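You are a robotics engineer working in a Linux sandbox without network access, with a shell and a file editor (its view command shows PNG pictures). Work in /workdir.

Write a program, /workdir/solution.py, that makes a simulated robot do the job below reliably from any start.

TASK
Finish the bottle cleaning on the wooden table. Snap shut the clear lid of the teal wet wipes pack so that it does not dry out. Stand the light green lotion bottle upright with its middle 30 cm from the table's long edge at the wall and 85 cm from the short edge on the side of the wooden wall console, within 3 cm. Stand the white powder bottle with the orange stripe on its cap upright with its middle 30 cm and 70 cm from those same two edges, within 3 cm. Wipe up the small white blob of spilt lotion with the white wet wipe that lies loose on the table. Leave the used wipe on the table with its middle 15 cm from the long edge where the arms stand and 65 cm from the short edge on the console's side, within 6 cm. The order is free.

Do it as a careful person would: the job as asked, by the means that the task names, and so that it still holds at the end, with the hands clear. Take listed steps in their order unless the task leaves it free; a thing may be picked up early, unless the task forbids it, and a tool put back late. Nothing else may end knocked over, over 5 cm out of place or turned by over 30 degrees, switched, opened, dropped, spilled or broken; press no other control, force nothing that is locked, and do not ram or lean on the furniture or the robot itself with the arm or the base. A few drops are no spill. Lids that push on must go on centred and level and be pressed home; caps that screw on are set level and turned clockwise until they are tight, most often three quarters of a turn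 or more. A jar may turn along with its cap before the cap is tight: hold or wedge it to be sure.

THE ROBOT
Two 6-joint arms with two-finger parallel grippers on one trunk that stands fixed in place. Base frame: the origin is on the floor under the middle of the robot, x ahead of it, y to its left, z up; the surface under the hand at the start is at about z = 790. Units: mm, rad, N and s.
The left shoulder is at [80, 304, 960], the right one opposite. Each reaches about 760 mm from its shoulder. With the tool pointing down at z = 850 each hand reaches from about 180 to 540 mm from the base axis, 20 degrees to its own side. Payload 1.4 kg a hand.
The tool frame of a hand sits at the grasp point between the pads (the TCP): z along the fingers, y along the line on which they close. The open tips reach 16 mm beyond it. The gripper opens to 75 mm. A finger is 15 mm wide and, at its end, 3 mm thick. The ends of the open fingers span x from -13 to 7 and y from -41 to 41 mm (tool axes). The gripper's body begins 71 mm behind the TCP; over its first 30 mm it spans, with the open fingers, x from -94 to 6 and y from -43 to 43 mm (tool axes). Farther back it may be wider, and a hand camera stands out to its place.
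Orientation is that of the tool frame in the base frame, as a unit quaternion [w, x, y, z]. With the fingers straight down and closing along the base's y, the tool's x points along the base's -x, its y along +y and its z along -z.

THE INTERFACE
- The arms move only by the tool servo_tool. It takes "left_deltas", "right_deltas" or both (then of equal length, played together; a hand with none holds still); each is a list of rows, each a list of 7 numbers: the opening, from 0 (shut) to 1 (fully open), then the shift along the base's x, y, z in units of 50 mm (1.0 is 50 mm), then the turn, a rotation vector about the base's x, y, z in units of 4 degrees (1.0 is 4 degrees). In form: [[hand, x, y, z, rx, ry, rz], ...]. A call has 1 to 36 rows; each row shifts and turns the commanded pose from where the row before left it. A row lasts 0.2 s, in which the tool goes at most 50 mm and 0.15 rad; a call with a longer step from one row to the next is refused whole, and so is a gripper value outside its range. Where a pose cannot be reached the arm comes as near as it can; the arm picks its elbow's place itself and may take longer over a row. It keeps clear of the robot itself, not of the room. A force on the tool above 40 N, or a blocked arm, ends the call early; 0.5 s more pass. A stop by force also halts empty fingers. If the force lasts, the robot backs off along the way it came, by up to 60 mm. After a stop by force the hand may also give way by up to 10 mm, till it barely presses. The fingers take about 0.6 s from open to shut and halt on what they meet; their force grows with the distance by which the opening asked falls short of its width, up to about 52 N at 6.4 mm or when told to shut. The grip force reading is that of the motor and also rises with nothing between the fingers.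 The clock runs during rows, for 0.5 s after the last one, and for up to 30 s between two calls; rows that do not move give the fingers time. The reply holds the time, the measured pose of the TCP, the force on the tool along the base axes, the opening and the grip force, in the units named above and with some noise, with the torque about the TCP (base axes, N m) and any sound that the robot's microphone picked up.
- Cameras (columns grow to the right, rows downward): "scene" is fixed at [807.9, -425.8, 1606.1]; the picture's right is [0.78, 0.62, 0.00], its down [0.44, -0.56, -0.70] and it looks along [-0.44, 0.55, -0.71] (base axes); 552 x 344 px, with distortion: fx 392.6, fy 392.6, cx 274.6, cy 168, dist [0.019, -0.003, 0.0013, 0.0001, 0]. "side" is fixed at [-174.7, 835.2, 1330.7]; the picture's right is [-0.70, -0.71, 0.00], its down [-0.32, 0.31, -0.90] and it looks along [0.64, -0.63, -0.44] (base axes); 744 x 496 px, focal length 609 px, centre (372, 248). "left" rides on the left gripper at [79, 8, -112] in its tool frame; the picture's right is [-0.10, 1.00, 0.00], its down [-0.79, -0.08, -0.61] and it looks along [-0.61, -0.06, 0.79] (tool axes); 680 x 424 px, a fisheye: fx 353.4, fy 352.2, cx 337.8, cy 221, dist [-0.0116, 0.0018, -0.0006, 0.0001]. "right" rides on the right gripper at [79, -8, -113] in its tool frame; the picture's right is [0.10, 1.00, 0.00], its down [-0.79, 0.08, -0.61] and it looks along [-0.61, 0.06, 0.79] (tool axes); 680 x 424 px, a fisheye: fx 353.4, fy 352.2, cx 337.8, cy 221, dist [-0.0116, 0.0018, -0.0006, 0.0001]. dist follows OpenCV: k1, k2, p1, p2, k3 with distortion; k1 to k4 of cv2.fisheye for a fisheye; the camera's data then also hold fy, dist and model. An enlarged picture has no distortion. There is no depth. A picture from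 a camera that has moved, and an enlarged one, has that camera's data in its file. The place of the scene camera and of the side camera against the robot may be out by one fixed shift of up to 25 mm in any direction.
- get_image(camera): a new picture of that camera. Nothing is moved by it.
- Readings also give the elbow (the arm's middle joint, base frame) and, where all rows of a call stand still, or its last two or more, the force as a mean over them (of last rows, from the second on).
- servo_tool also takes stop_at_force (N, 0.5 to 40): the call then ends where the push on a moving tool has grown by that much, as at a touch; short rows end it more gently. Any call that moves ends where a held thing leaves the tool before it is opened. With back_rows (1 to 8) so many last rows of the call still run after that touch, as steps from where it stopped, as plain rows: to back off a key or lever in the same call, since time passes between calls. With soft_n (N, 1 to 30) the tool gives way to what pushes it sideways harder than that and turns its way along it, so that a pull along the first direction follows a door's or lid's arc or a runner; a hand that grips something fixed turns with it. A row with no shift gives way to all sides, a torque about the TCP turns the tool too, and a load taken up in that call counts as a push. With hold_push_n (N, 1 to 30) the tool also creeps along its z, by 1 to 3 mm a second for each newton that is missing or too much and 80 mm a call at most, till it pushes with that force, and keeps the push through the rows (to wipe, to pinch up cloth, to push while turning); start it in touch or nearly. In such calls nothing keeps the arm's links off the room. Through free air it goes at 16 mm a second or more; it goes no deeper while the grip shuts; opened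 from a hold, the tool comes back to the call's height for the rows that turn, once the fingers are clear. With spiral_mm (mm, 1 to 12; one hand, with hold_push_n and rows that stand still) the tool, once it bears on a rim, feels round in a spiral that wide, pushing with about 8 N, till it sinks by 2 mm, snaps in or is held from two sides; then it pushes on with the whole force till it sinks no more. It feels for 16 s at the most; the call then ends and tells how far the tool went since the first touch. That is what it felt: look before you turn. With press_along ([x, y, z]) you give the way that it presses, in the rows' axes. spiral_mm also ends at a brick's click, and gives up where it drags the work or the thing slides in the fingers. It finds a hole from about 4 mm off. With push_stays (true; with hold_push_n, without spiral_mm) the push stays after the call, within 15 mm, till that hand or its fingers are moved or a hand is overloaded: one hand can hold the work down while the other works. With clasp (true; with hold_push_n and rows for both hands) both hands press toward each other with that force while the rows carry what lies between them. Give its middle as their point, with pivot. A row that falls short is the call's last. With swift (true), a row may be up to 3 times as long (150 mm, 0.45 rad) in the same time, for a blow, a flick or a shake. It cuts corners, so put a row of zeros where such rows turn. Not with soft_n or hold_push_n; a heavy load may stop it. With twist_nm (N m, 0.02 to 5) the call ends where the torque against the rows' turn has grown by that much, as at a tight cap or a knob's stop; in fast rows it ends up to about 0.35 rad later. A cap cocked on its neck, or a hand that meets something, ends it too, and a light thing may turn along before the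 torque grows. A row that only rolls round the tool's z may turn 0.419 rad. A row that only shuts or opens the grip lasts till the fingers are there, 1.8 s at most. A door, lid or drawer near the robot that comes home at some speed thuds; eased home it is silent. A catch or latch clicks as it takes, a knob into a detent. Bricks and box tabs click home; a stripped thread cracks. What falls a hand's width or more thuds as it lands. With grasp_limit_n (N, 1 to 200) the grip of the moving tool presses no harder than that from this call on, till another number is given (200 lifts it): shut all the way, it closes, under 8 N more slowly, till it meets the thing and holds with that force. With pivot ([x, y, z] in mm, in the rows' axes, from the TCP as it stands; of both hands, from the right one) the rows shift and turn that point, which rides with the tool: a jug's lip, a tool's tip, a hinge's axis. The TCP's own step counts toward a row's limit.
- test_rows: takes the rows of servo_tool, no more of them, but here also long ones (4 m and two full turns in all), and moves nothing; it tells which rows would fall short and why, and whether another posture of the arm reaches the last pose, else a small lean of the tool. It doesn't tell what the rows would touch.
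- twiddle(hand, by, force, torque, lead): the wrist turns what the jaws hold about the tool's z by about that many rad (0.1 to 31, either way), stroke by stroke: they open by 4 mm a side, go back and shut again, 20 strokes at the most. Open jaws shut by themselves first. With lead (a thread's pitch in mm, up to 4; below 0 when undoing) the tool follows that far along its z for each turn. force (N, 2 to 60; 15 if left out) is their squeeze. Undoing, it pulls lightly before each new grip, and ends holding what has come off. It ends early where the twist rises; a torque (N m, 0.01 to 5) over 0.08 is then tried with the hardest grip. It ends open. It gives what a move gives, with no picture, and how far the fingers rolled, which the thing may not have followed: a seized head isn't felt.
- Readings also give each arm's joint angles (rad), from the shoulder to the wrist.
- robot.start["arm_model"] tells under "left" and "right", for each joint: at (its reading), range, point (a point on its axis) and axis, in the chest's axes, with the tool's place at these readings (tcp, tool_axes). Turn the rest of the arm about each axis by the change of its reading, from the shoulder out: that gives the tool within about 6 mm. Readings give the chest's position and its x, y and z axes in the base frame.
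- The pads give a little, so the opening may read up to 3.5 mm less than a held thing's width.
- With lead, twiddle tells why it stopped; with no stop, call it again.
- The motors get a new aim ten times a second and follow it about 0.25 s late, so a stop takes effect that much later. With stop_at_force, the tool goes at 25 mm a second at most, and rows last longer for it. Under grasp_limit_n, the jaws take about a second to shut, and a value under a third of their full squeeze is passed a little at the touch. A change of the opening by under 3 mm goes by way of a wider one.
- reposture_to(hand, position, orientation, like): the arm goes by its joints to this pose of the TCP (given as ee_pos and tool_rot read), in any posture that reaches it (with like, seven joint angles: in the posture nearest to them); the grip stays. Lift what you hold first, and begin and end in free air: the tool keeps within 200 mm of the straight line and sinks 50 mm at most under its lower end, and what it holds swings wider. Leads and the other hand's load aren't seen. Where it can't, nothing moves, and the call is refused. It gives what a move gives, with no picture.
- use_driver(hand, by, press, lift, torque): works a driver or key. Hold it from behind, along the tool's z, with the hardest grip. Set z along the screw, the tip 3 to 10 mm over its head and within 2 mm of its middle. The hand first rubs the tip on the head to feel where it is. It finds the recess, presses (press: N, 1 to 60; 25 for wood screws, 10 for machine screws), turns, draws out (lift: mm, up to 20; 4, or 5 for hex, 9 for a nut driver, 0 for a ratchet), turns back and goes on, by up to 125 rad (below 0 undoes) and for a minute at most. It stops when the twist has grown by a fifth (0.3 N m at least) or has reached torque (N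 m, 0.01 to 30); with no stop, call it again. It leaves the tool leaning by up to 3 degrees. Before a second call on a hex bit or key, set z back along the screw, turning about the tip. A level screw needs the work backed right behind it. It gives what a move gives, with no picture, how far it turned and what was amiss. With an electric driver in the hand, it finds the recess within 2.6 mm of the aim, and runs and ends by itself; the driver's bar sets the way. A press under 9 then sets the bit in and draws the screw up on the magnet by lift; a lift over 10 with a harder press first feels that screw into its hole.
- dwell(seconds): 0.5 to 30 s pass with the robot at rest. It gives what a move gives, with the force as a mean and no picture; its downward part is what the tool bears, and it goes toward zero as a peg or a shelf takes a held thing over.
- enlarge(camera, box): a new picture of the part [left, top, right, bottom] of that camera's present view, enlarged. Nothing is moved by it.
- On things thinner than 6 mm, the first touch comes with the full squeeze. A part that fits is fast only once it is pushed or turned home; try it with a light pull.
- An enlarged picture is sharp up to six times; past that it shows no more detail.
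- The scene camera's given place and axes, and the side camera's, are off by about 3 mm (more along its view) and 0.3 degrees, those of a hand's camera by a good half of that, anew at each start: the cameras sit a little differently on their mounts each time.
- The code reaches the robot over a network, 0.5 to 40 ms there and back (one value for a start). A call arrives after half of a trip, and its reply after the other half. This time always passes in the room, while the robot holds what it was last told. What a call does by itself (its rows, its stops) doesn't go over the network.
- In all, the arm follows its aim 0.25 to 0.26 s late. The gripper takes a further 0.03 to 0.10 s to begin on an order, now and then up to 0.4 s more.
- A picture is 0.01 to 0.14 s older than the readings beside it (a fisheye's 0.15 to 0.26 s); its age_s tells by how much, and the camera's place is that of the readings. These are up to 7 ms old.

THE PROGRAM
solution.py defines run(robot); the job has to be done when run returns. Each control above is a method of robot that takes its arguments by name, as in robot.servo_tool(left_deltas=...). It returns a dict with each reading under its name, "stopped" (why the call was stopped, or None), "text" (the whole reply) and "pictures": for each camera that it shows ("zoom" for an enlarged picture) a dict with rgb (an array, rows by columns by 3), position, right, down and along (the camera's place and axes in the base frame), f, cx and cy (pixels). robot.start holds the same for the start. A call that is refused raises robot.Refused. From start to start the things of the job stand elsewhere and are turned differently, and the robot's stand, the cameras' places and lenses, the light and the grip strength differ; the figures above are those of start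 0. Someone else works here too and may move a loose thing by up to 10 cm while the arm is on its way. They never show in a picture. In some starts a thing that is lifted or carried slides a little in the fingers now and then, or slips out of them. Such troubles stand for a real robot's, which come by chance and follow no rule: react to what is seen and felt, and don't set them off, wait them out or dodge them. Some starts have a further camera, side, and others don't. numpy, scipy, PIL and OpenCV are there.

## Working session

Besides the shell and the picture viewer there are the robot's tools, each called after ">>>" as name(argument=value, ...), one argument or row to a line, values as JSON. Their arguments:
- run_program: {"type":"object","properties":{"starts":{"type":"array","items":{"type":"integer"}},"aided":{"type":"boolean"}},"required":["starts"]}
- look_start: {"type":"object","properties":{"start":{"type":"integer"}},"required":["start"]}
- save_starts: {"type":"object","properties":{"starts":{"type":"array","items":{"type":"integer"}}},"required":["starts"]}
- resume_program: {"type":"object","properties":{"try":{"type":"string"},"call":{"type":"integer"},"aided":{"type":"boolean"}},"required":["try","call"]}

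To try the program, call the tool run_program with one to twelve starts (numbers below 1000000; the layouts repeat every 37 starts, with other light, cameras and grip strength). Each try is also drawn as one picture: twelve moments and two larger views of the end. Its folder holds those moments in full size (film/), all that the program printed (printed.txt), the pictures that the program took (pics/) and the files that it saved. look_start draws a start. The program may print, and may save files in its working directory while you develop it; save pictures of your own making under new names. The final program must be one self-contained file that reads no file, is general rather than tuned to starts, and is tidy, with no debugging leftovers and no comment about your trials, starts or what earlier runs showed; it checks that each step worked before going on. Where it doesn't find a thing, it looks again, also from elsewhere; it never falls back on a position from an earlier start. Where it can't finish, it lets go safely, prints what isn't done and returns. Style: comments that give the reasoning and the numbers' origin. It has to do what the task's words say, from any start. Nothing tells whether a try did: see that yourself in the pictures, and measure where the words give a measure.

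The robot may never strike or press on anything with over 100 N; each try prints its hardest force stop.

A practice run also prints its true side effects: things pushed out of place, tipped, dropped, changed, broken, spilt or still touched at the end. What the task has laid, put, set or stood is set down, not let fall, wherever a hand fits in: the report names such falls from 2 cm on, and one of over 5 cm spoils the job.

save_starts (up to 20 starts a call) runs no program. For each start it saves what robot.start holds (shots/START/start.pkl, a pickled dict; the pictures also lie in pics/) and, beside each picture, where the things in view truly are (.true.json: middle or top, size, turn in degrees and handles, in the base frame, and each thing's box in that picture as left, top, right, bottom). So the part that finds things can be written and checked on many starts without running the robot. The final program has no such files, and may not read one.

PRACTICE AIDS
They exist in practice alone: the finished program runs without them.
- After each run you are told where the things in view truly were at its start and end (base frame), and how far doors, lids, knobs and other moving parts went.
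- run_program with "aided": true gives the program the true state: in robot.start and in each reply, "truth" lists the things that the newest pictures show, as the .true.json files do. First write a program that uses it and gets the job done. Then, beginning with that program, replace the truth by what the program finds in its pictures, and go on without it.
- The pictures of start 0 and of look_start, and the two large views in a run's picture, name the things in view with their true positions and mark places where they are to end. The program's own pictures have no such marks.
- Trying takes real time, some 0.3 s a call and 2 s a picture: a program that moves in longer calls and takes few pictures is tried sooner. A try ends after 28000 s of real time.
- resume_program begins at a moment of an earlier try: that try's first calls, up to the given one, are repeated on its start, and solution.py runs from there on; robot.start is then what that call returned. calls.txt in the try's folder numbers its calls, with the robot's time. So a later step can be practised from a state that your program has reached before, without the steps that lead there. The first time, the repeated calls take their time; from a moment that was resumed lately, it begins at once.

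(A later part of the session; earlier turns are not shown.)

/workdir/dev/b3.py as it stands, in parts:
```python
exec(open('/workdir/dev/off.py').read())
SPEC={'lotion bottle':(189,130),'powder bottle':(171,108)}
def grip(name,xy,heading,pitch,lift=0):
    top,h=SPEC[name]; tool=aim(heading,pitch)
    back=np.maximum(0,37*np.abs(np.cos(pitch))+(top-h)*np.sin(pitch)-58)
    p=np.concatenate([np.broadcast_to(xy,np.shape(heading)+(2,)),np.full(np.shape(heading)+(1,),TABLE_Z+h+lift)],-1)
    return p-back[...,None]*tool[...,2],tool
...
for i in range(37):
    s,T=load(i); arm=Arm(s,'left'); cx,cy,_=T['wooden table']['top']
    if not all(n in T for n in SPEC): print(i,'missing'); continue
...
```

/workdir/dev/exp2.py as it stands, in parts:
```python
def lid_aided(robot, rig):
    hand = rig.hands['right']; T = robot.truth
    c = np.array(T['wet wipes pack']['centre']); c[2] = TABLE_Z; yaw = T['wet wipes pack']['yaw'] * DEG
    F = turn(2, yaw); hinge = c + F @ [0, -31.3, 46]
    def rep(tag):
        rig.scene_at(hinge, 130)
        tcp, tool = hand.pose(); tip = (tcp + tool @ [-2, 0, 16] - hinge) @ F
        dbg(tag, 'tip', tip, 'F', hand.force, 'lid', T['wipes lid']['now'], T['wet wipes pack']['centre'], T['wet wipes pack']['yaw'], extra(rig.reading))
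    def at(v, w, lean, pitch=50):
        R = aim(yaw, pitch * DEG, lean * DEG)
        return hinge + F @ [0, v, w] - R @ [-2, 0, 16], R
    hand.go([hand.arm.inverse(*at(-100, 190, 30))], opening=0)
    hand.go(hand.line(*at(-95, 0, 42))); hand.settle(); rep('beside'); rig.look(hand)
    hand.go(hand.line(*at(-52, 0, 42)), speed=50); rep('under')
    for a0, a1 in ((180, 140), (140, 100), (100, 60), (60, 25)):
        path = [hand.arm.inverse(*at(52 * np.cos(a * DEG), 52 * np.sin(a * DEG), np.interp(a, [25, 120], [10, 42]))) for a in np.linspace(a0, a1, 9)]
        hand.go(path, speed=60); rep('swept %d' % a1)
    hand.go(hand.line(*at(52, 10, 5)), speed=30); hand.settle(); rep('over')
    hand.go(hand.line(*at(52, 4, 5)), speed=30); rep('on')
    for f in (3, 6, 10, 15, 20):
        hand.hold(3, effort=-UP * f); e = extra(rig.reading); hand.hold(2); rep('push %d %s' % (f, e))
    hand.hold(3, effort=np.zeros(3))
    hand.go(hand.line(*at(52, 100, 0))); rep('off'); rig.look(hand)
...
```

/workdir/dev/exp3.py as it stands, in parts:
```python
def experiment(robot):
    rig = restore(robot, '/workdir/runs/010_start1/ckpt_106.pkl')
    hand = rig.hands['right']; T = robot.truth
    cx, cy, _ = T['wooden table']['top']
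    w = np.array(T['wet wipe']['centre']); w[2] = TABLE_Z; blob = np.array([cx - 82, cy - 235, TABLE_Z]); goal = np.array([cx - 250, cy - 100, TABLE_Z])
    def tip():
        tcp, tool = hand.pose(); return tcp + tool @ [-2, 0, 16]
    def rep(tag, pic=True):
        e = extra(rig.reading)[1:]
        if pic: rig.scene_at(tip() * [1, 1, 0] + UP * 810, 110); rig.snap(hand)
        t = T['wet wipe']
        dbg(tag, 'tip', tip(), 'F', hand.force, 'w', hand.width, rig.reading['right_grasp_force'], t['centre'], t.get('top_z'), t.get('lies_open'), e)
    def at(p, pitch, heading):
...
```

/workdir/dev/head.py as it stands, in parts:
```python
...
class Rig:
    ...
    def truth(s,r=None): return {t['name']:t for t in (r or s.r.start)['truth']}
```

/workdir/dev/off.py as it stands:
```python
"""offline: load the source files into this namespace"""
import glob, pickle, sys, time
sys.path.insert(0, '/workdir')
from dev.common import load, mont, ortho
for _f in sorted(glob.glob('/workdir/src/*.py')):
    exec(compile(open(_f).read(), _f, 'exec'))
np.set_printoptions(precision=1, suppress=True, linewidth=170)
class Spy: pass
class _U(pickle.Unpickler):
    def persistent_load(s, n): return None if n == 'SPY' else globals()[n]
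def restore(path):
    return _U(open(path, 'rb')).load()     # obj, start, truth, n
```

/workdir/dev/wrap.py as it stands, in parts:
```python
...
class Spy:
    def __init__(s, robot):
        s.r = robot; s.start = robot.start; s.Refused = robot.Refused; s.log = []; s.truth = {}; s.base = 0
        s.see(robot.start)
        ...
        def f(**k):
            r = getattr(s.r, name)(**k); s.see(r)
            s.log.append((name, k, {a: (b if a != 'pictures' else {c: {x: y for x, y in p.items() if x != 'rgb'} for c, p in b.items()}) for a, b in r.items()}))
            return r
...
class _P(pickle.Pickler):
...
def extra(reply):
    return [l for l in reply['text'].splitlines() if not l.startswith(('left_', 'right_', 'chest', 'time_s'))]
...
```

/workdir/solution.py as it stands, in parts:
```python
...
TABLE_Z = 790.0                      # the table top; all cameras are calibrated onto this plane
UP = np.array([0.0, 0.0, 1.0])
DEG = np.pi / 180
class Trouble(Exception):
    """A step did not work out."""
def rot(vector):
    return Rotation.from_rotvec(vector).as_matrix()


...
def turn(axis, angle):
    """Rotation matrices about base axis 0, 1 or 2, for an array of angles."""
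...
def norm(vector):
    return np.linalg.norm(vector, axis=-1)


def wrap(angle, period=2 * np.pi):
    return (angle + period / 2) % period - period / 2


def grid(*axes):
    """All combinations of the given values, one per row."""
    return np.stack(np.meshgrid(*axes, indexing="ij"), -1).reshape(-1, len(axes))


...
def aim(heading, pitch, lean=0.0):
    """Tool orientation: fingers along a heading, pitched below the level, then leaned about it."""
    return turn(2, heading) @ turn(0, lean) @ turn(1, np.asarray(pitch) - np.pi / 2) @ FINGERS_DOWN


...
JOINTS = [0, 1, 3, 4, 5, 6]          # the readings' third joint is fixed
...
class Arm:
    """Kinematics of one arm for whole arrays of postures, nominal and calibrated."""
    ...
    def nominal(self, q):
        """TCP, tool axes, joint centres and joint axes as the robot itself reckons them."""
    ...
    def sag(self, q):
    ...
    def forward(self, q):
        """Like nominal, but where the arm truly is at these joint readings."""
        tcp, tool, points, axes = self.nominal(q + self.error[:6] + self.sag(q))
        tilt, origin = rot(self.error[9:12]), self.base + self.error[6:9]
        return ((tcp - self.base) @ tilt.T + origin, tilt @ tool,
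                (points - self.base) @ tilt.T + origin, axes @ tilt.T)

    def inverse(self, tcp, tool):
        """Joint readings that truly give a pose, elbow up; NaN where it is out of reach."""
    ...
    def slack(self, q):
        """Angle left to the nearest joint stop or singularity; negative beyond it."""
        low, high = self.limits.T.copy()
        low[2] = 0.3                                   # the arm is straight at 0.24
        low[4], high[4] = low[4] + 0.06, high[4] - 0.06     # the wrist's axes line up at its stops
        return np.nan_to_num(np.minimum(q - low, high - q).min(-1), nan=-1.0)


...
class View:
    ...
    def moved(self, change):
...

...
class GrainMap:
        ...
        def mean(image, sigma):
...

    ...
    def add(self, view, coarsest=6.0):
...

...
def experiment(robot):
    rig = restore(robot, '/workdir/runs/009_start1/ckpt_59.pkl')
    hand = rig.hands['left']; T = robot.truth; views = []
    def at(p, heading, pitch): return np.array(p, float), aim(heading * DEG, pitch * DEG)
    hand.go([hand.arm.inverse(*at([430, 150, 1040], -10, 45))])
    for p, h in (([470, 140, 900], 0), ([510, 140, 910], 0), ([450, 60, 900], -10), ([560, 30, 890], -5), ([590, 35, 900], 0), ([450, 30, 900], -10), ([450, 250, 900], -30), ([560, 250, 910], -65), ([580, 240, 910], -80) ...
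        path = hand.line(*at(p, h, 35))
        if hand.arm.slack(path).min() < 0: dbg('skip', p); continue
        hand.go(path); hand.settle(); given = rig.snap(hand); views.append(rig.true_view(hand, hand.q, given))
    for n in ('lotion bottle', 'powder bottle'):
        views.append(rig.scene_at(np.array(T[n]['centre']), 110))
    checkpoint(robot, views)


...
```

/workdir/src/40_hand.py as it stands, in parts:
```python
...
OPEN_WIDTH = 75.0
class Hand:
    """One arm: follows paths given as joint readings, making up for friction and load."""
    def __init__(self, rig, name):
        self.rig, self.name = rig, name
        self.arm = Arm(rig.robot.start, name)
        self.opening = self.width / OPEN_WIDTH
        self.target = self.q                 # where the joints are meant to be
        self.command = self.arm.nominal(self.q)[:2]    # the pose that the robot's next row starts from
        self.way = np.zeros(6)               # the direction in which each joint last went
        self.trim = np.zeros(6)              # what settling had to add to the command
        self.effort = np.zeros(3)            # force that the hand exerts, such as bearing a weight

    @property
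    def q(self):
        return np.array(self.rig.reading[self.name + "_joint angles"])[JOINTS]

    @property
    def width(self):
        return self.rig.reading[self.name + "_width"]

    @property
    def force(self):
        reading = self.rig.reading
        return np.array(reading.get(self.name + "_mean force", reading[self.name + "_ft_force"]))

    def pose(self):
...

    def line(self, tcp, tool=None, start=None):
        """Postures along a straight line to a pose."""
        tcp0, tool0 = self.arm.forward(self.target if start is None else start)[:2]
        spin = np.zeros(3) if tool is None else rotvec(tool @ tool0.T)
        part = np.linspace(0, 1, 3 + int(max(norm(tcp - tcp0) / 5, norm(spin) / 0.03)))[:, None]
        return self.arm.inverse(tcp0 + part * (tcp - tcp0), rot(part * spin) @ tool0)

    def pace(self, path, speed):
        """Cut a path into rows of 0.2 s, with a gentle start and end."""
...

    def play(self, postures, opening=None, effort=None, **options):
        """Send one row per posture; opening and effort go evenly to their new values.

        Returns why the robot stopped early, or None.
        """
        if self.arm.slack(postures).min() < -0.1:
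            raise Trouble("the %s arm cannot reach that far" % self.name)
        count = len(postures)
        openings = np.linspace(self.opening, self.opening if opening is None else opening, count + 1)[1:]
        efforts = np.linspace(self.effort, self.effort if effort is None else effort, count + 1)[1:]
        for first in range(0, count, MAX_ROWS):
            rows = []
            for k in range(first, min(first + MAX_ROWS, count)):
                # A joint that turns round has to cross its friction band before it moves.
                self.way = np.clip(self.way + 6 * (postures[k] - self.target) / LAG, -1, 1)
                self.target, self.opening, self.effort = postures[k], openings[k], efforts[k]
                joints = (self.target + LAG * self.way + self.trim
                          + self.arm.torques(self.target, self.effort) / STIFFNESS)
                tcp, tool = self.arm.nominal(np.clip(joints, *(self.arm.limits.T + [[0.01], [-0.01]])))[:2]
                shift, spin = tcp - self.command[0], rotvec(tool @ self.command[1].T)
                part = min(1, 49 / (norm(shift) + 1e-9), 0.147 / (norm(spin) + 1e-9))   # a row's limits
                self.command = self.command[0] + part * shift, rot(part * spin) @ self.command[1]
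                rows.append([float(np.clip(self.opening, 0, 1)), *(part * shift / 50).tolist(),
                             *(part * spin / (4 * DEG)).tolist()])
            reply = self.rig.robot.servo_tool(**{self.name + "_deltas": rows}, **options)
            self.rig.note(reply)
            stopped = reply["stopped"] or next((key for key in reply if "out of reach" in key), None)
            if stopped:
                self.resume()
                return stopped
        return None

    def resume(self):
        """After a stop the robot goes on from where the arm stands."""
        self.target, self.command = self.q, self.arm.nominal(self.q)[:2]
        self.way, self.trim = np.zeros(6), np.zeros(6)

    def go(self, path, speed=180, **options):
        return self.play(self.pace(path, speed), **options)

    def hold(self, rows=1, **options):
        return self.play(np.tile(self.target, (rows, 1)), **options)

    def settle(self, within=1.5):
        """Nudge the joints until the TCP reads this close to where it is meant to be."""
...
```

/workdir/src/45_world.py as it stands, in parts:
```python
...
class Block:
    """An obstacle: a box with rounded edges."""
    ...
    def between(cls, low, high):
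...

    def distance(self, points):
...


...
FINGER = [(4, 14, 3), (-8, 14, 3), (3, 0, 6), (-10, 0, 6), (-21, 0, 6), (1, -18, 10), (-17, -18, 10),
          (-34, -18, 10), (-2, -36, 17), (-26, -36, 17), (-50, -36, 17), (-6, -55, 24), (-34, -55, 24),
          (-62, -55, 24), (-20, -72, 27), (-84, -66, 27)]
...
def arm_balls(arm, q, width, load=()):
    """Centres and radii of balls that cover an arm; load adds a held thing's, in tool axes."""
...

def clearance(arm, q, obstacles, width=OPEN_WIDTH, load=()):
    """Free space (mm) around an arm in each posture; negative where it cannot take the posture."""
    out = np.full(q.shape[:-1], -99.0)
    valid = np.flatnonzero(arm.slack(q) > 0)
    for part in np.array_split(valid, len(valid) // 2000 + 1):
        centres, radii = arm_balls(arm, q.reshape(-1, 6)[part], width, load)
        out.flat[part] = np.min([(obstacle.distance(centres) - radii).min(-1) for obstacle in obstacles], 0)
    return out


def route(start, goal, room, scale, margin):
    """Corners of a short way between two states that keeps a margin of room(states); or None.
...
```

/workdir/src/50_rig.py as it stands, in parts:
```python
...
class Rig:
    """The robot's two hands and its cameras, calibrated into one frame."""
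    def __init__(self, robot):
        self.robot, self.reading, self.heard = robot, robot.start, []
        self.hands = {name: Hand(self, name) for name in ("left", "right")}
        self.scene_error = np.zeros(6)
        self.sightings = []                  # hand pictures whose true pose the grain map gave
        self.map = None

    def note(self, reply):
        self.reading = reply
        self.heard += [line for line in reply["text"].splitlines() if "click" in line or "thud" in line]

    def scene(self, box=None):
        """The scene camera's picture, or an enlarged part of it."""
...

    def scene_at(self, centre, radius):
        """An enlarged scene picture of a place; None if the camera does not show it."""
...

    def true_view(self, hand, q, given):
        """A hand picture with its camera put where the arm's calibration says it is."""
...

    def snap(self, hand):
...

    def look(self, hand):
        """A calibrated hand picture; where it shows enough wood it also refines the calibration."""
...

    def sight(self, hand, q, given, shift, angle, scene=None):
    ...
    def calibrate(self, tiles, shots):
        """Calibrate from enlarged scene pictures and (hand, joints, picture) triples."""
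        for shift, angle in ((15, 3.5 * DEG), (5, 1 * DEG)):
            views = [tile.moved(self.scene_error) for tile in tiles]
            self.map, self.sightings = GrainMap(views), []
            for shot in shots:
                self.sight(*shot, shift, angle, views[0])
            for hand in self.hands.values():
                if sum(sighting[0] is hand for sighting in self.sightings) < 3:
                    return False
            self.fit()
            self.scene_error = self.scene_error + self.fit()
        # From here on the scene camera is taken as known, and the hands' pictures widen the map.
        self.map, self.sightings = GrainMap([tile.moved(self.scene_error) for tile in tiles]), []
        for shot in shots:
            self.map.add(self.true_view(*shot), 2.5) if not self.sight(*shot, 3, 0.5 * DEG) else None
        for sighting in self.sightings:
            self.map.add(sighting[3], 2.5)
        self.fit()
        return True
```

```bash
cd /workdir && python3 - <<'EOF'
import re
p='/workdir/src/40_hand.py'; s=open(p).read()
s=s.replace('''        """Send one row per posture; opening and effort go evenly to their new values.

        Returns why the robot stopped early, or None.
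        """
        if self.arm.slack(postures).min() < -0.1:
            raise Trouble("the %s arm cannot reach that far" % self.name)
        count''','''        """Send one row per posture; opening and effort go evenly to their new values."""
        count''')
s=s.replace('''            if stopped:
                self.resume()
                return stopped
        return None
''','''            if stopped:
                self.resume()
                raise Trouble("the %s arm stopped (%s)" % (self.name, stopped))
''')
s=s.replace('''    def go(self, path, speed=180, **options):
        return self.play(self.pace(path, speed), **options)

    def hold(self, rows=1, **options):
        return self.play(np.tile(self.target, (rows, 1)), **options)
''','''    def go(self, path, speed=180, **changes):
        if self.arm.slack(np.array(path)).min() < -0.1:
            raise Trouble("the %s arm cannot reach that far" % self.name)
        self.play(self.pace(path, speed), **changes)

    def hold(self, rows=1, **changes):
        self.play(np.tile(self.target, (rows, 1)), **changes)
''')
s=s.replace("def play(self, postures, opening=None, effort=None, **options):","def play(self, postures, opening=None, effort=None):").replace(''': rows}, **options)''',''': rows})''')
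s=s.replace('''    @property
    def force(self):
        reading = self.rig.reading
        return np.array(reading.get(self.name + "_mean force", reading[self.name + "_ft_force"]))

''','')
s=s.replace('''    def line(self, tcp''','''    def bearing(self, place):
        """Heading from the arm's base to a place."""
        return np.arctan2(place[..., 1] - self.arm.base[1], place[..., 0] - self.arm.base[0])

    def line(self, tcp''')
s=s.replace('''such as bearing a weight
''','''such as bearing a weight
        self.load = []                       # balls that cover what the hand holds, in tool axes
''')
s=s.replace('''        self.way, self.trim = np.zeros(6), np.zeros(6)

    def go''','''        self.way, self.trim, self.effort = np.zeros(6), np.zeros(6), np.zeros(3)

    def go''')
open(p,'w').write(s)
p='/workdir/src/50_rig.py'; s=open(p).read()
s=s.replace('''            self.map.add(self.true_view(*shot), 2.5) if not self.sight(*shot, 3, 0.5 * DEG) else None
''','''            self.sight(*shot, 3, 0.5 * DEG)
''')
s=s.replace('''self.robot, self.reading, self.heard = robot, robot.start, []''','''self.robot, self.reading, self.clicks = robot, robot.start, 0''')
s=s.replace('''        self.heard += [line for line in reply["text"].splitlines() if "click" in line or "thud" in line]''','''        self.clicks += any(line.startswith("heard") and "click" in line for line in reply["text"].splitlines())''')
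open(p,'w').write(s)
p='/workdir/src/45_world.py'; s=open(p).read()
s=s.replace('''def clearance(arm, q, obstacles, width=OPEN_WIDTH, load=()):
    """Free space (mm) around an arm in each posture; negative where it cannot take the posture."""
''','''def clearance(arm, q, obstacles, width=OPEN_WIDTH, load=(), touched=()):
    """Free space (mm) around an arm in each posture; negative where it cannot take the posture.

    The fingers may meet those obstacles that are listed as touched.
    """
''')
s=s.replace('''        out.flat[part] = np.min([(obstacle.distance(centres) - radii).min(-1) for obstacle in obstacles], 0)
''','''        out.flat[part] = np.min([(obstacle.distance(centres) - radii)[:, 2 * len(FINGER) * (obstacle in touched):]
                                 .min(-1) for obstacle in obstacles], 0)
''')
open(p,'w').write(s)
EOF
cat > src/70_work.py <<'EOF'


# ---------------------------------------------------------------- the workplace

PARK = np.array([-0.5, -0.5, 1.9, 1.0, 1.57, 0])    # drawn back and swung outward, off the table
TIP = np.array([-2.0, 0, 16])                       # the middle of the fingertips, in tool axes
LEVERS = np.array([450, 450, 400, 220, 170, 100])   # mm that the hand moves per rad of each joint
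# The robot's stand: the slab, its pole and the arms' feet, measured in the scene pictures.
STAND = [Block.between([-120, -440, 700], [145, 440, 895]), Block.between([-70, -50, 880], [30, 50, 1700]),
         Block([60, 300, 930], [65, 65, 85]), Block([60, -300, 930], [65, 65, 85])]
# The hands' first pictures, all from above the tallest things: distance from the arm's base,
# bearing toward the other arm, the fingers' heading against that bearing, pitch, height.
# The postures differ in every joint, so that calibration can tell the joints' errors apart.
SURVEY = [(300, -35, 0, 70, 1040), (250, 0, 0, 80, 1040), (380, -5, 60, 60, 1050), (560, 10, 10, 50, 1040),
          (430, 30, -60, 55, 1060), (300, 45, 0, 55, 1130), (460, 45, 30, 60, 1040), (300, 55, -70, 65, 1040)]


def risk(room, slack):
    """How delicate a posture is: it grows as the free space and the joints' slack shrink.

    The hands are good to about 3 mm and 1 degree; four to five times that counts as 1.
    """
    return np.where(room > 2, (12 / np.maximum(room, 2)) ** 2 + (5 * DEG / np.maximum(slack, 1e-3)) ** 2, np.inf)


class Workplace:
    """The rig, what it knows of the table, and moves that keep clear of it all."""

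    def __init__(self, robot):
        self.rig = Rig(robot)
        self.hands = list(self.rig.hands.values())
        self.top = Block.between([150, -2000, 0], [2000, 2000, TABLE_Z])
        self.fixtures = [Block.between([230, -2000, 0], [2000, 2000, TABLE_Z + 200])]   # until it has looked
        self.things = []

    def obstacles(self, hand, but=None):
        other = next(other for other in self.hands if other is not hand)
        centres, radii = arm_balls(other.arm, other.q, other.width, other.load)
        return [self.top, *STAND, *self.fixtures,
                Block.between((centres - radii[:, None]).min(0), (centres + radii[:, None]).max(0)),
                *(block for thing in self.things if thing is not but for block in thing.blocks)]

    def risks(self, hand, tcps, tools, but=None, **options):
        """Risk of the worst pose along the first axis of an array of poses."""
        q = hand.arm.inverse(tcps, tools)
        room = clearance(hand.arm, q, self.obstacles(hand, but), **options)
        return risk(room.min(0), hand.arm.slack(q).min(0))

    def way(self, hand, goal):
        """Legs of a free way to a posture, or None."""
        obstacles = self.obstacles(hand)
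        return route(hand.target, goal, lambda q: clearance(hand.arm, q, obstacles, load=hand.load), LEVERS, 30)

    def travel(self, hand, goal, opening=None):
        for other in self.hands:             # only one arm is over the table at a time
            if other is not hand and (other.target != PARK).any() and (goal != PARK).any():
                self.travel(other, PARK)
        corners = self.way(hand, goal)
        if corners is None:
            raise Trouble("the %s arm finds no free way" % hand.name)
        for corner in corners[1:]:
            hand.go([corner], opening=opening)

    def survey_postures(self, hand, change=0.0):
        radius, bearing, heading, pitch, height = np.array(SURVEY, float).T
        bearing = -hand.arm.sign * (bearing + change) * DEG
        tcp = np.stack([radius * np.cos(bearing), radius * np.sin(bearing), height], -1)
        return hand.arm.inverse(tcp + hand.arm.base * [1, 1, 0],
                                aim(bearing - hand.arm.sign * heading * DEG, pitch * DEG))

    def tiles(self):
        """The whole scene picture in nine enlarged parts."""
        width, height = np.array(self.rig.robot.start["pictures"]["scene"]["rgb"].shape[1::-1]) // 3
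        return [self.rig.scene([u * width, v * height, (u + 1) * width, (v + 1) * height])
                for u in range(3) for v in range(3)]

    def calibrate(self):
        """Raise and park the arms, calibrate, and return all views taken for it."""
        for hand in self.hands:
            tcp, tool = hand.pose()
            hand.go(hand.line(tcp + UP * max(0, 1030 - tcp[2]), rot([0, -15 * DEG, 0]) @ tool))
            hand.go([PARK])
        tiles, shots = self.tiles(), []
        for change in (0, 12):               # a second round looks from elsewhere
            for hand in self.hands:
                for q in self.survey_postures(hand, change):
                    hand.go([q])
                    picture = self.rig.snap(hand)
                    shots.append((hand, hand.q, picture))
                hand.go([PARK])
            if self.rig.calibrate(tiles, shots):
                return ([tile.moved(self.rig.scene_error) for tile in tiles]
                        + [self.rig.true_view(*shot) for shot in shots])
        raise Trouble("the cameras see too little of the table to calibrate")
EOF
cat > src/80_job.py <<'EOF'


# ---------------------------------------------------------------- the job

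CARRY_LIFT = 25                      # enough to clear the table, and too little for a fall to do harm
LID_PATH = 52                        # the fingertips' distance from the hinge: 10 mm short of the lid's edge
WIPE_BALLS = [(x, 0, 28, 28) for x in (-40, 0, 35)]    # the pinched wipe hangs like a bow tie along tool x


class Job(Finder):

    # ------------------------------------------------------------ the lid

    def lid_poses(self, heading, pitch):
        """Tool poses that shut the lid: the shut fingers go under it like a blade, and over in an arc.

        The blade leans toward the hinge, so that the lid's edge rides up on it, and rights itself
        on the way, to press from above.
        """
        angles = np.arange(180, 20, -10) * DEG
        steps = [(-115, 70, 42), (-100, 0, 42),
                 *zip(LID_PATH * np.cos(angles), LID_PATH * np.sin(angles),
                      np.interp(angles, [25 * DEG, 120 * DEG], [10, 42])),
                 (LID_PATH, 12, 5), (LID_PATH, 5, 5), (LID_PATH, 70, 5)]
        across, up, lean = np.array(steps).T
        tips = self.pack.to_base(np.stack([0 * up, across, up], -1) + HINGE)
        tools = rot(lean[:, None] * DEG * self.pack.axes[:, 0])[:, None] @ aim(heading, pitch)
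        return tips[:, None] - tools @ TIP, tools

    def shut_lid(self):
        for _ in range(5):
            if self.pack.shut:
                return
            headings = np.concatenate([np.arange(-30, 31, 15), np.arange(150, 211, 15)]) * DEG
            offset, pitch = grid(headings, np.arange(40, 86, 5) * DEG).T
            tcps, tools = self.lid_poses(self.pack.yaw + offset, pitch)
            # Fingers that are steep and square to the hinge are the stiffest.
            risks = [self.risks(hand, tcps, tools, width=0, touched=self.pack.blocks)
                     + np.sin(offset) ** 2 + 0.3 * np.cos(pitch) for hand in self.hands]
            side, best = np.unravel_index(np.argmin(risks), np.shape(risks))
            if not np.isfinite(risks[side][best]):
                raise Trouble("no hand can get at the lid")
            hand = self.hands[side]
            self.travel(hand, hand.arm.inverse(tcps[0, best], tools[0, best]), opening=0)
            if self.has_moved(self.pack, hand):
                continue
            tcps, tools = self.lid_poses(self.pack.yaw + offset[best, None], pitch[best, None])
            path = hand.arm.inverse(tcps[:, 0], tools[:, 0])
            hand.go(path[1:2], 100)
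            hand.settle()
            clicks = self.rig.clicks
            hand.go(path[2:-2], 60)
            hand.settle()
            hand.go(path[-2:-1], 30)
            for push in (3, 7, 12):          # the catch takes at about 5 N
                hand.hold(4, effort=-UP * push)
                if self.rig.clicks > clicks:
                    break
            hand.go(path[-1:], 60, effort=0 * UP)
            self.find(self.pack, hand)
            self.pack.shut = self.rig.clicks > clicks and self.pack.lid < 20 * DEG
        if not self.pack.shut:
            raise Trouble("the lid does not catch")

    # ------------------------------------------------------------ the bottles

    def stand_risks(self, hand, bottle, spot, heading, pitch, skew):
        """Risk of gripping or leaving a bottle on a spot, and the better way in or out of that grip."""
        tcp, tool = bottle.grip_pose(spot, heading, pitch, skew)
        ways = np.stack(np.broadcast_arrays(-90 * tool[..., 2], 115 * UP))     # from behind, or from above
        tcps = tcp + np.stack([0 * ways + CARRY_LIFT * UP, 0 * ways, ways / 2, ways])
        risks = self.risks(hand, tcps, tool, bottle) + [[0], [0.2]]
        return risks.min(0), ways[risks.argmin(0), np.arange(len(tcp))]

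    def moves(self, bottle, hand):
        """Moves that bring a bottle to its goal, or to a stopover from where another grip can.

        Each is (risk, bottle, hand, grip's pitch, skew, start, way in, end, way out), with start
        and end as x, y and the fingers' heading.  The goals lie so far out that only nearly level
        fingers pointing away from the arm reach them, and the grip fixes the pitch.
        """
        pitches = np.arange(10, 171, 5) * DEG
        skew, pitch = grid(np.arange(0, 360, 10) * DEG, pitches).T
        pick, ways_in = self.stand_risks(hand, bottle, bottle.spot, bottle.yaw + skew, pitch, skew)
        pick += (4.5 / np.maximum(OPEN_WIDTH / 2 - bottle.half_width(skew), 0.1)) ** 2 + 2 * np.sin(skew) ** 2
        ranked = [k for k in np.argsort(pick)[:150] if pick[k] < 9]
        for k in ranked:
            headings = hand.bearing(bottle.goal) + np.arange(-40, 41, 10) * DEG
            place, ways_out = self.stand_risks(hand, bottle, bottle.goal, headings, pitch[k], skew[k])
            j = place.argmin()
            yield (pick[k] + place[j], bottle, hand, pitch[k], skew[k], [*bottle.spot, bottle.yaw + skew[k]],
                   ways_in[k], [*bottle.goal, headings[j]], ways_out[j])
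        stops = grid(np.arange(450, 680, 55), np.arange(-40, 41, 10) * DEG, np.arange(-180, 180, 20) * DEG)
        spots = hand.arm.base[:2] + stops[:, :1] * np.stack([np.cos(stops[:, 1]), np.sin(stops[:, 1])], -1)
        apart = np.min([norm(spots - other.goal) for other in self.bottles], 0) > 120
        spots, bearings, headings = spots[apart], stops[apart, 1], stops[apart, 1] + stops[apart, 2]
        for k in ranked[:12:3]:
            place, ways_out = self.stand_risks(hand, bottle, spots, headings, pitch[k], skew[k])
            again = bearings + wrap(headings - skew[k] - bearings, np.pi)
            place += self.stand_risks(hand, bottle, spots, again, 20 * DEG, 0)[0] + norm(spots - bottle.spot) / 1000
            j = place.argmin()
            yield (pick[k] + place[j] + 2, bottle, hand, pitch[k], skew[k], [*bottle.spot, bottle.yaw + skew[k]],
                   ways_in[k], [*spots[j], headings[j]], ways_out[j])

    def carry_path(self, bottle, hand, pitch, skew, start, end):
        """Legs of postures that carry a bottle upright and low around the other things, or None."""
        def postures(states):
            tcp, tool = bottle.grip_pose(states[..., :2], states[..., 2], pitch, skew)
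            return hand.arm.inverse(tcp + CARRY_LIFT * UP, tool)

        obstacles, load = self.obstacles(hand, bottle), bottle.balls(pitch, skew)
        start, end = np.array(start), np.array(end)
        start[2], end[2] = wrap(start[2]), wrap(end[2])
        corners = route(start, end, lambda states: clearance(hand.arm, postures(states), obstacles, 50, load),
                        np.array([1, 1, 170]), 20)
        return corners and [postures(np.linspace(a, b, 40)) for a, b in zip(corners, corners[1:])]

    def stand_bottles(self):
        for _ in range(10):
            left = [bottle for bottle in self.bottles if not bottle.placed]
            if not left:
                return
            moves = [move for bottle in left for hand in self.hands for move in self.moves(bottle, hand)]
            for total, bottle, hand, pitch, skew, start, way_in, end, way_out in sorted(moves, key=lambda m: m[0])[:25]:
                tcp, tool = bottle.grip_pose(start[:2], start[2], pitch, skew)
                ready = hand.arm.inverse(tcp + way_in, tool)
                legs = total < 20 and self.carry_path(bottle, hand, pitch, skew, start, end)
                if legs and self.way(hand, ready):
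                    break
            else:
                raise Trouble("no grip brings the %s to its place" % left[0].name)
            self.travel(hand, ready, opening=1)
            hand.settle()
            if self.has_moved(bottle, hand):
                continue
            self.carry(bottle, hand, bottle.grip_pose(bottle.spot, start[2], pitch, skew)[0], legs, way_out)
            bottle.put(*end[:2], end[2] - skew)
            self.find(bottle, hand)
        if not all(bottle.placed for bottle in self.bottles):
            raise Trouble("a bottle does not stay in its place")

    def carry(self, bottle, hand, tcp, legs, way_out):
        hand.go(hand.line(tcp), 60)
        hand.settle()
        hand.hold(8, opening=0)
        if hand.width < 28:
            raise Trouble("the fingers missed the %s" % bottle.name)
        hand.go(hand.line(tcp + CARRY_LIFT * UP), 50, effort=UP * bottle.weight)
        for leg in legs:
            hand.go(leg[1:], 100)
        hand.settle()
        tcp = hand.arm.forward(hand.target)[0] - CARRY_LIFT * UP
        hand.go(hand.line(tcp), 30)
        hand.hold(4, effort=-UP)             # let the table take the weight
        hand.hold(8, opening=1)
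        hand.go(hand.line(tcp + way_out), 60, effort=0 * UP)

    # ------------------------------------------------------------ the wipe

    def tip_poses(self, hand, place, headings, steps):
        """The least risky tool attitude for fingertip steps (along the heading, up) about a place.

        Returns its risk and the postures.
        """
        heading, pitch = grid(headings, np.arange(45, 86, 5) * DEG).T
        tools, (along, up) = aim(heading, pitch), np.array(steps, float).T[..., None, None]
        tcps = [*place[:2], TABLE_Z] + along * turn(2, heading)[..., 0] + up * UP - tools @ TIP
        touched = [self.top, *self.wipe.blocks, *self.spill.blocks]
        risks = (self.risks(hand, tcps, tools, touched=touched) + np.cos(pitch)
                 + np.sin(heading - np.mean(headings)) ** 2)
        best = risks.argmin()
        return risks[best], hand.arm.inverse(tcps[:, best], tools[best])

    def pinch_poses(self, hand):
        """The fingers close across the wipe's width, which gathers it into a long bow tie."""
        bearing = hand.bearing(self.wipe.spot)
        heading = bearing + wrap(self.wipe.yaw - bearing, np.pi)
        return self.tip_poses(hand, self.wipe.spot, heading + np.arange(-60, 61, 15) * DEG, [(0, 110), (0, 35), (0, 2)])

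    def rub_poses(self, hand, spot, side):
        """Come down with one wing on the spot, then rub the wipe's whole length over it three times.

        Crosswise strokes only plough the lotion ahead; lengthwise it stays under the cloth.
        """
        steps = [(30, 70), (30, 4), *[(along, 4) for along in (0, -32, 0, 32) * 3], (32, 70)]
        return self.tip_poses(hand, spot, hand.bearing(spot) + np.arange(-45, 46, 15) * DEG,
                              np.array(steps) * [side, 1])

    def lay_poses(self, hand, spot):
        return self.tip_poses(hand, spot, hand.bearing(spot) + np.arange(-60, 61, 15) * DEG, [(0, 120), (0, 60), (0, 6)])

    def pick_wipe(self):
        for _ in range(5):
            hand = min(self.hands, key=lambda hand: self.pinch_poses(hand)[0] + self.lay_poses(hand, self.wipe.goal)[0]
                       + self.rub_poses(hand, self.spill.spot, 1)[0])
            danger, path = self.pinch_poses(hand)
            if danger > 9:
                raise Trouble("no hand can get at the wipe")
            self.travel(hand, path[0], opening=50 / OPEN_WIDTH)
            if self.has_moved(self.wipe, hand):
                continue
            hand.go(path[1:2], 120)
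            hand.settle()
            hand.go(path[2:], 40)
            hand.hold(3, effort=-UP * 5)     # the fingertips must bear on the cloth to gather it
            hand.hold(7, opening=0)
            hand.go(path[1::-1], 60, effort=0 * UP)
            if self.holds_wipe(hand):
                hand.load = WIPE_BALLS
                return hand
            self.find(self.wipe, hand)
        raise Trouble("the wipe cannot be pinched up")

    def wipe_up(self):
        hand = self.pick_wipe()
        for turn_number in range(10):
            if self.spill.gone:
                break
            danger, path = self.rub_poses(hand, self.spill.spot, (-1, 1)[turn_number % 2])
            if danger > 9:
                raise Trouble("the hand cannot get at the spilt lotion")
            self.travel(hand, path[0])
            hand.settle()
            hand.go(path[1:2], 50, effort=-UP * 4)
            hand.go(path[2:-1], 40)
            hand.go(path[-1:], 60, effort=0 * UP)
            self.find(self.spill, hand)
        danger, path = self.lay_poses(hand, self.wipe.goal)
        self.travel(hand, path[0])
        hand.go(path[1:], 60)
        hand.hold(6, opening=0.7)
        hand.load = []
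        hand.go(path[1::-1], 80)
        self.wipe.put(*self.wipe.goal, 0)
        self.find(self.wipe, hand)
EOF
cat > src/60_things.py <<'EOF'


# ---------------------------------------------------------------- the things

HINGE = np.array([0, -31.3, 46])     # the lid's hinge in the pack's axes; it runs along the pack


class Thing:
    """Something on the table: its spot, the heading of its long side, and the room it takes."""

    size, rounding = (0, 0, 0), 0

    def __init__(self, name):
        self.name, self.spot, self.blocks = name, None, []

    def put(self, x, y, yaw):
        self.spot, self.yaw, self.axes = np.array([x, y], float), yaw, turn(2, yaw)
        half = np.array(self.size) / 2
        self.blocks = [Block(self.to_base(UP * half), half, self.axes, self.rounding)]

    def to_base(self, points):
        return points @ self.axes.T + [*self.spot, TABLE_Z]


class Pack(Thing):
    size, rounding = (292, 140, 48), 10
    lid, shut = np.pi, False

    def put(self, x, y, yaw):
        super().put(x, y, yaw)
        tilt = turn(0, self.lid)
        self.blocks.append(Block(self.to_base(HINGE + tilt @ [0, 36, 0]), [56, 36, 3], self.axes @ tilt))


class Wipe(Thing):
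    size = (125, 90, 28)


class Spill(Thing):
    size = (40, 40, 10)
    gone = False


class Bottle(Thing):
    """A flat bottle.  It is as wide as the fingers open, so they close across its thin side."""

    rounding = 12

    def __init__(self, name, size, grip_height, grip_width, weight):
        super().__init__(name)
        self.size, self.grip_height, self.grip_width, self.weight = size, grip_height, grip_width, weight
        self.goal = None

    @property
    def placed(self):
        return norm(self.spot - self.goal) < 15          # half of what the task allows

    def half_width(self, skew):
        """Half of what the fingers must span when skewed to the wide side; the section is a cubic oval."""
        return (np.abs(self.grip_width / 2 * np.sin(skew)) ** 1.5
                + np.abs(self.size[1] / 2 * np.cos(skew)) ** 1.5) ** (1 / 1.5)

    def grip_pose(self, spot, heading, pitch, skew):
        """Tool pose of a grip: as deep as the palm allows, and past the middle only for a skewed one."""
        spot, tool, slant = np.asarray(spot, float), aim(heading, pitch), np.abs(np.sin(skew))
        shoulder = self.size[0] / 2 * np.abs(np.cos(pitch)) + (self.size[2] - self.grip_height) * np.sin(pitch)
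        depth = np.minimum(58 - shoulder + 8 * slant, 20 * slant)    # the palm lies 65 mm behind the TCP
        middle = np.concatenate([spot, 0 * spot[..., :1] + TABLE_Z + self.grip_height], -1)
        return middle + np.asarray(depth)[..., None] * tool[..., 2], tool

    def balls(self, pitch, skew):
        """Balls that cover the gripped bottle, in tool axes."""
        tcp, tool = self.grip_pose([0, 0], skew, pitch, skew)
        centres = grid([-16, 16], [0], TABLE_Z + np.linspace(22, self.size[2] - 20, 6))
        return [(*centre, 23) for centre in (centres - tcp) @ tool]
EOF
cat > dev/truthfinder.py <<'EOF'


class Finder(Workplace):
    """dev: everything from the aid"""
    def survey(self):
        self.views = self.calibrate()
        T = self.rig.robot.truth; cx, cy, _ = T['wooden table']['top']
        self.bottles = [Bottle('lotion bottle', (74, 39, 189), 130, 73, 2.7), Bottle('powder bottle', (73, 41, 171), 108, 68, 1.5)]
        self.pack, self.wipe, self.spill = Pack('wet wipes pack'), Wipe('wet wipe'), Spill('spill')
        self.things = [*self.bottles, self.pack, self.wipe, self.spill]
        self.bottles[0].goal, self.bottles[1].goal, self.wipe.goal = np.array([[cx + 100, cy + 100], [cx + 100, cy - 50], [cx - 250, cy - 100]])
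        self.top = Block([cx, cy, 690], [400, 750, 100])
        self.fixtures = [Block.between([cx + 400, -2000, 0], [3000, 2000, 3000]), Block([cx + 300, cy - 205, 890], [40, 100, 100]), Block([cx + 100, cy + 320, 810], [50, 40, 20])]
        self.spill.put(cx - 88, cy - 250, 0); self.rubs = 0
        for t in self.things[:4]: self.from_truth(t)
    def from_truth(self, thing):
        t = self.rig.robot.truth[thing.name]
        if thing is self.pack: thing.lid = self.rig.robot.truth['wipes lid']['now'] * DEG
        thing.put(*t['centre'][:2], t.get('yaw', -5) * DEG)
        if t.get('tilt', 0) > 20: raise RuntimeError('fallen ' + thing.name)
    def glance(self, thing, hand):
        self.record(thing, hand, [self.rig.scene_at(np.array([*thing.spot, 850]), 170), self.rig.look(hand)])
    def record(self, thing, hand, views):
        self.rig.robot.shots.append((thing.name, np.array([*thing.spot, thing.yaw]), views, dict(self.rig.robot.truth)))
    def has_moved(self, thing, hand):
        old = thing.spot; self.glance(thing, hand); self.from_truth(thing)
        if norm(old - thing.spot) > 8: dbg('MOVED', thing.name, old, thing.spot, thing.yaw / DEG); return True
    def find(self, thing, hand):
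        old = np.array([*thing.spot, thing.yaw / DEG]); self.glance(thing, hand)
        if thing is self.spill:
            self.rubs += 1; thing.gone = self.rubs >= 2
        else:
            self.from_truth(thing); dbg('found', thing.name, old, '->', thing.spot, round(thing.yaw / DEG), 't', self.rig.reading['time_s'])
    def holds_wipe(self, hand):
        self.glance(self.wipe, hand); dbg('pinch', hand.name, hand.width)
        return self.rig.robot.truth['wet wipe']['centre'][2] > 830
EOF
cat > build.sh <<'EOF'
#!/bin/bash
# ./build.sh            final program;   ./build.sh dev/expN.py   experiment with logging;  FINDER=dev/truthfinder.py replaces src/75_find.py
cd /workdir
F=$(ls src/*.py | grep -v 75_find); F=$(echo $F | sed "s#src/80_job.py#${FINDER:-src/75_find.py} src/80_job.py#")
if [ -z "$1" ]; then cat $F > solution.py; else cat $F "$@" dev/wrap.py > solution.py; fi
python3 -m py_compile solution.py && wc -l solution.py
EOF
sed -i "s/s.truth = {}; s.base = 0/s.truth = {}; s.base = 0; s.shots = []/" dev/wrap.py
python3 - <<'EOF'
s=open('/workdir/dev/off.py').read()
s=s.replace("""for _f in sorted(glob.glob('/workdir/src/*.py')):
""","""import os
_fs = [f for f in sorted(glob.glob('/workdir/src/*.py')) if '75_find' not in f]
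_fs.insert(_fs.index('/workdir/src/80_job.py'), os.environ.get('FINDER', '/workdir/src/75_find.py'))
for _f in _fs:
""")
open('/workdir/dev/off.py','w').write(s)
EOF
cat > dev/dry.py <<'EOF'
"""kinematic dry run: dry.py first last [shift]"""
import os; os.environ['FINDER']='/workdir/dev/truthfinder.py'
exec(open('/workdir/dev/off.py').read())
import copy
LOG=[]
def dbg(*a): LOG.append(a)
class Fake:
    def __init__(s,i,shift):
        s.start,T=load(i); s.truth=copy.deepcopy(T); s.shots=[]; s.t=0
        s.arms={n:Arm(s.start,n) for n in ('left','right')}; s.r=dict(s.start); s.held={}
        s.cmd={n:a.nominal(np.array(s.start[n+'_joint angles'])[JOINTS])[:2] for n,a in s.arms.items()}
        rng=np.random.default_rng(i+int(shift*1000))
        if shift:
            n=rng.choice(['lotion bottle','powder bottle','powder bottle','wet wipe','wet wipes pack']); t=s.truth[n]; cx,cy,_=T['wooden table']['top']
            for _ in range(100):
                a=rng.uniform(0,6.3); c=np.array(T[n]['centre'])+[100*np.cos(a),100*np.sin(a),0]
                if c[0]>cx-400+(150 if 'pack' in n else 50) and all(norm(c[:2]-T[m]['centre'][:2])>(170 if 'pack' in n+m else 90) for m in ('lotion bottle','powder bottle','wet wipe','wet wipes pack') if m!=n): break
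            t['centre']=c.tolist(); t['yaw']=t.get('yaw',0)+rng.uniform(-20,20); s.note='%s->%d,%d'%(n[:8],c[0],c[1])
        else: s.note=''
    def servo_tool(s,**k):
        (key,rows),=k.items(); n=key.split('_')[0]; arm=s.arms[n]; s.r=dict(s.r); text=''
        for row in rows:
            p,R=s.cmd[n]; p=p+np.array(row[1:4])*50; R=rot(np.array(row[4:])*4*DEG)@R; s.cmd[n]=p,R; s.t+=.2
            q=arm.inverse(p,R); q=q+arm.sag(q)
            assert arm.slack(q)>-0.07,('reach',n,q/DEG)
            w=row[0]*75; p,R=arm.forward(q)[:2]
            if n in s.held:
                name,rel,dy,ww=s.held[n]; t=s.truth[name]; t['centre']=(p+R@rel).tolist(); t['yaw']=np.arctan2(R[1,1],R[0,1])/DEG+dy
                if w>ww+1: del s.held[n]
                w=max(w,ww)
            else:
                for name,ww in (('lotion bottle',39),('powder bottle',39),('wet wipe',2.7)):
                    t=s.truth[name]
                    if w<ww and norm(np.array(t['centre'])-p)<62: s.held[n]=(name,(t['centre']-p)@R,t.get('yaw',0)-np.arctan2(R[1,1],R[0,1])/DEG,ww); w=ww
            c=np.array(s.truth['wet wipes pack']['centre'])
            if norm(p[:2]-c[:2])<45 and p[2]<855 and w<1: s.truth['wipes lid']['now']=0; text='heard: click'
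        s.r[n+'_joint angles']=np.insert(q,2,0); s.r[n+'_width']=w; s.t+=.5
        s.r.update(text=text,stopped=None,time_s=s.t); return s.r
Rig.snap=Rig.look=Rig.scene=Rig.scene_at=lambda *a,**k:None
Hand.settle=lambda *a,**k:None
Workplace.tiles=lambda s:[]
Rig.calibrate=lambda *a:True; Rig.true_view=lambda *a:None
_carry=Job.carry
def carry(self,bottle,hand,tcp,legs,way_out):
    tool=hand.arm.forward(hand.target)[1]; sk=wrap(np.arctan2(tool[1,1],tool[0,1])-np.pi/2-bottle.yaw,np.pi)
    OUT.append('%s%s p%d s%d n%d'%(hand.name[0].upper(),bottle.name[0],np.round(np.arctan2(-tool[2,2],-tool[2,0])/DEG),np.round(sk/DEG),len(legs))); _carry(self,bottle,hand,tcp,legs,way_out)
Job.carry=carry
_tr=Workplace.travel
def travel(self,hand,goal,opening=None):
    n=len(self.way(hand,goal) or []); VIA.append(n-2); _tr(self,hand,goal,opening)
if __name__=='__main__':
  for i in range(int(sys.argv[1]),int(sys.argv[2])):
    OUT=[]; LOG.clear(); f=Fake(i,float(sys.argv[3]) if len(sys.argv)>3 else 0); job=Job(f); t0=time.time()
    for step in ('survey','shut_lid','stand_bottles','wipe_up'):
        try: getattr(job,step)()
        except (Trouble,AssertionError) as e: OUT.append('!! %s %s'%(step,e))
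    try:
        for h in job.hands: job.travel(h,PARK)
    except Trouble as e: OUT.append('!! park')
    print(i,f.note,' | '.join(OUT),[l[1][0] for l in LOG if l[0]=='pinch'],'sim %d cpu %d'%(f.t,time.time()-t0),flush=True)
EOF
timeout 550 python3 dev/dry.py 0 4
```

```text
0  Ll p30 s0 n2 | Lp p35 s0 n1 ['l'] sim 242 cpu 23
1  Ll p25 s10 n2 | Lp p20 s20 n1 ['l'] sim 257 cpu 28
2  Ll p30 s10 n2 | Lp p30 s20 n1 ['l'] sim 255 cpu 27
3  Ll p25 s0 n2 | Lp p30 s0 n1 ['l'] sim 244 cpu 18
```

```bash
cd /workdir && df -h . | tail -1; du -sh runs; cat > dev/exp6.py <<'EOF'
def experiment(robot):
    job = Job(robot); job.survey()
    dbg('cal', len(job.rig.sightings), job.rig.scene_error * [1, 1, 1, 57, 57, 57])
    _P(open('survey.pkl', 'wb')).dump((job.views, None, dict(robot.truth), 0))
    _carry = job.carry
    def carry(bottle, hand, tcp, legs, way_out):
        tool = hand.arm.forward(hand.target)[1]; sk = wrap(np.arctan2(tool[1, 1], tool[0, 1]) - np.pi / 2 - bottle.yaw, np.pi)
        dbg('carry', hand.name, bottle.name, 'pitch %d skew %d legs %d' % (np.round(np.arctan2(-tool[2, 2], -tool[2, 0]) / DEG), np.round(sk / DEG), len(legs)), 'call', len(robot.log))
        _go = hand.go
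        def go(*a, **k):
            _go(*a, **k); job.glance(bottle, hand); t = robot.truth[bottle.name]; p, R = hand.pose()
            dbg('    in hand', (t['centre'] - p) @ R, 'yaw %.0f tilt %s foot %s' % (wrap(t['yaw'] * DEG - np.arctan2(R[1, 1], R[0, 1]) + np.pi / 2, np.pi) / DEG, t['tilt'], t['foot_top_z'][0]), 'w', hand.width, 'miss', p - hand.arm.forward(hand.target)[0], extra(job.rig.reading)[1:])
        hand.go = go
        try: _carry(bottle, hand, tcp, legs, way_out)
        finally: del hand.go
    job.carry = carry
    try:
        for step in (job.shut_lid, job.stand_bottles, job.wipe_up):
            try: step()
            except Trouble as e:
                print(step.__name__, e); dbg('!!', step.__name__, e)
                for h in job.hands: job.rig.look(h)
                job.rig.scene(); return
        for h in job.hands: job.travel(h, PARK)
        job.rig.scene_at(np.array([*job.spill.spot, 790]), 120)
    finally:
        _P(open('shots.pkl', 'wb')).dump((robot.shots, None, None, 0))
EOF
FINDER=dev/truthfinder.py ./build.sh dev/exp6.py; (timeout 3000 python3 dev/dry.py 4 37 > dev/dry.txt 2>&1 &)
```

```text
/dev/vda        252G  2.5G   79G   4% /
945M	runs
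1175 solution.py
```

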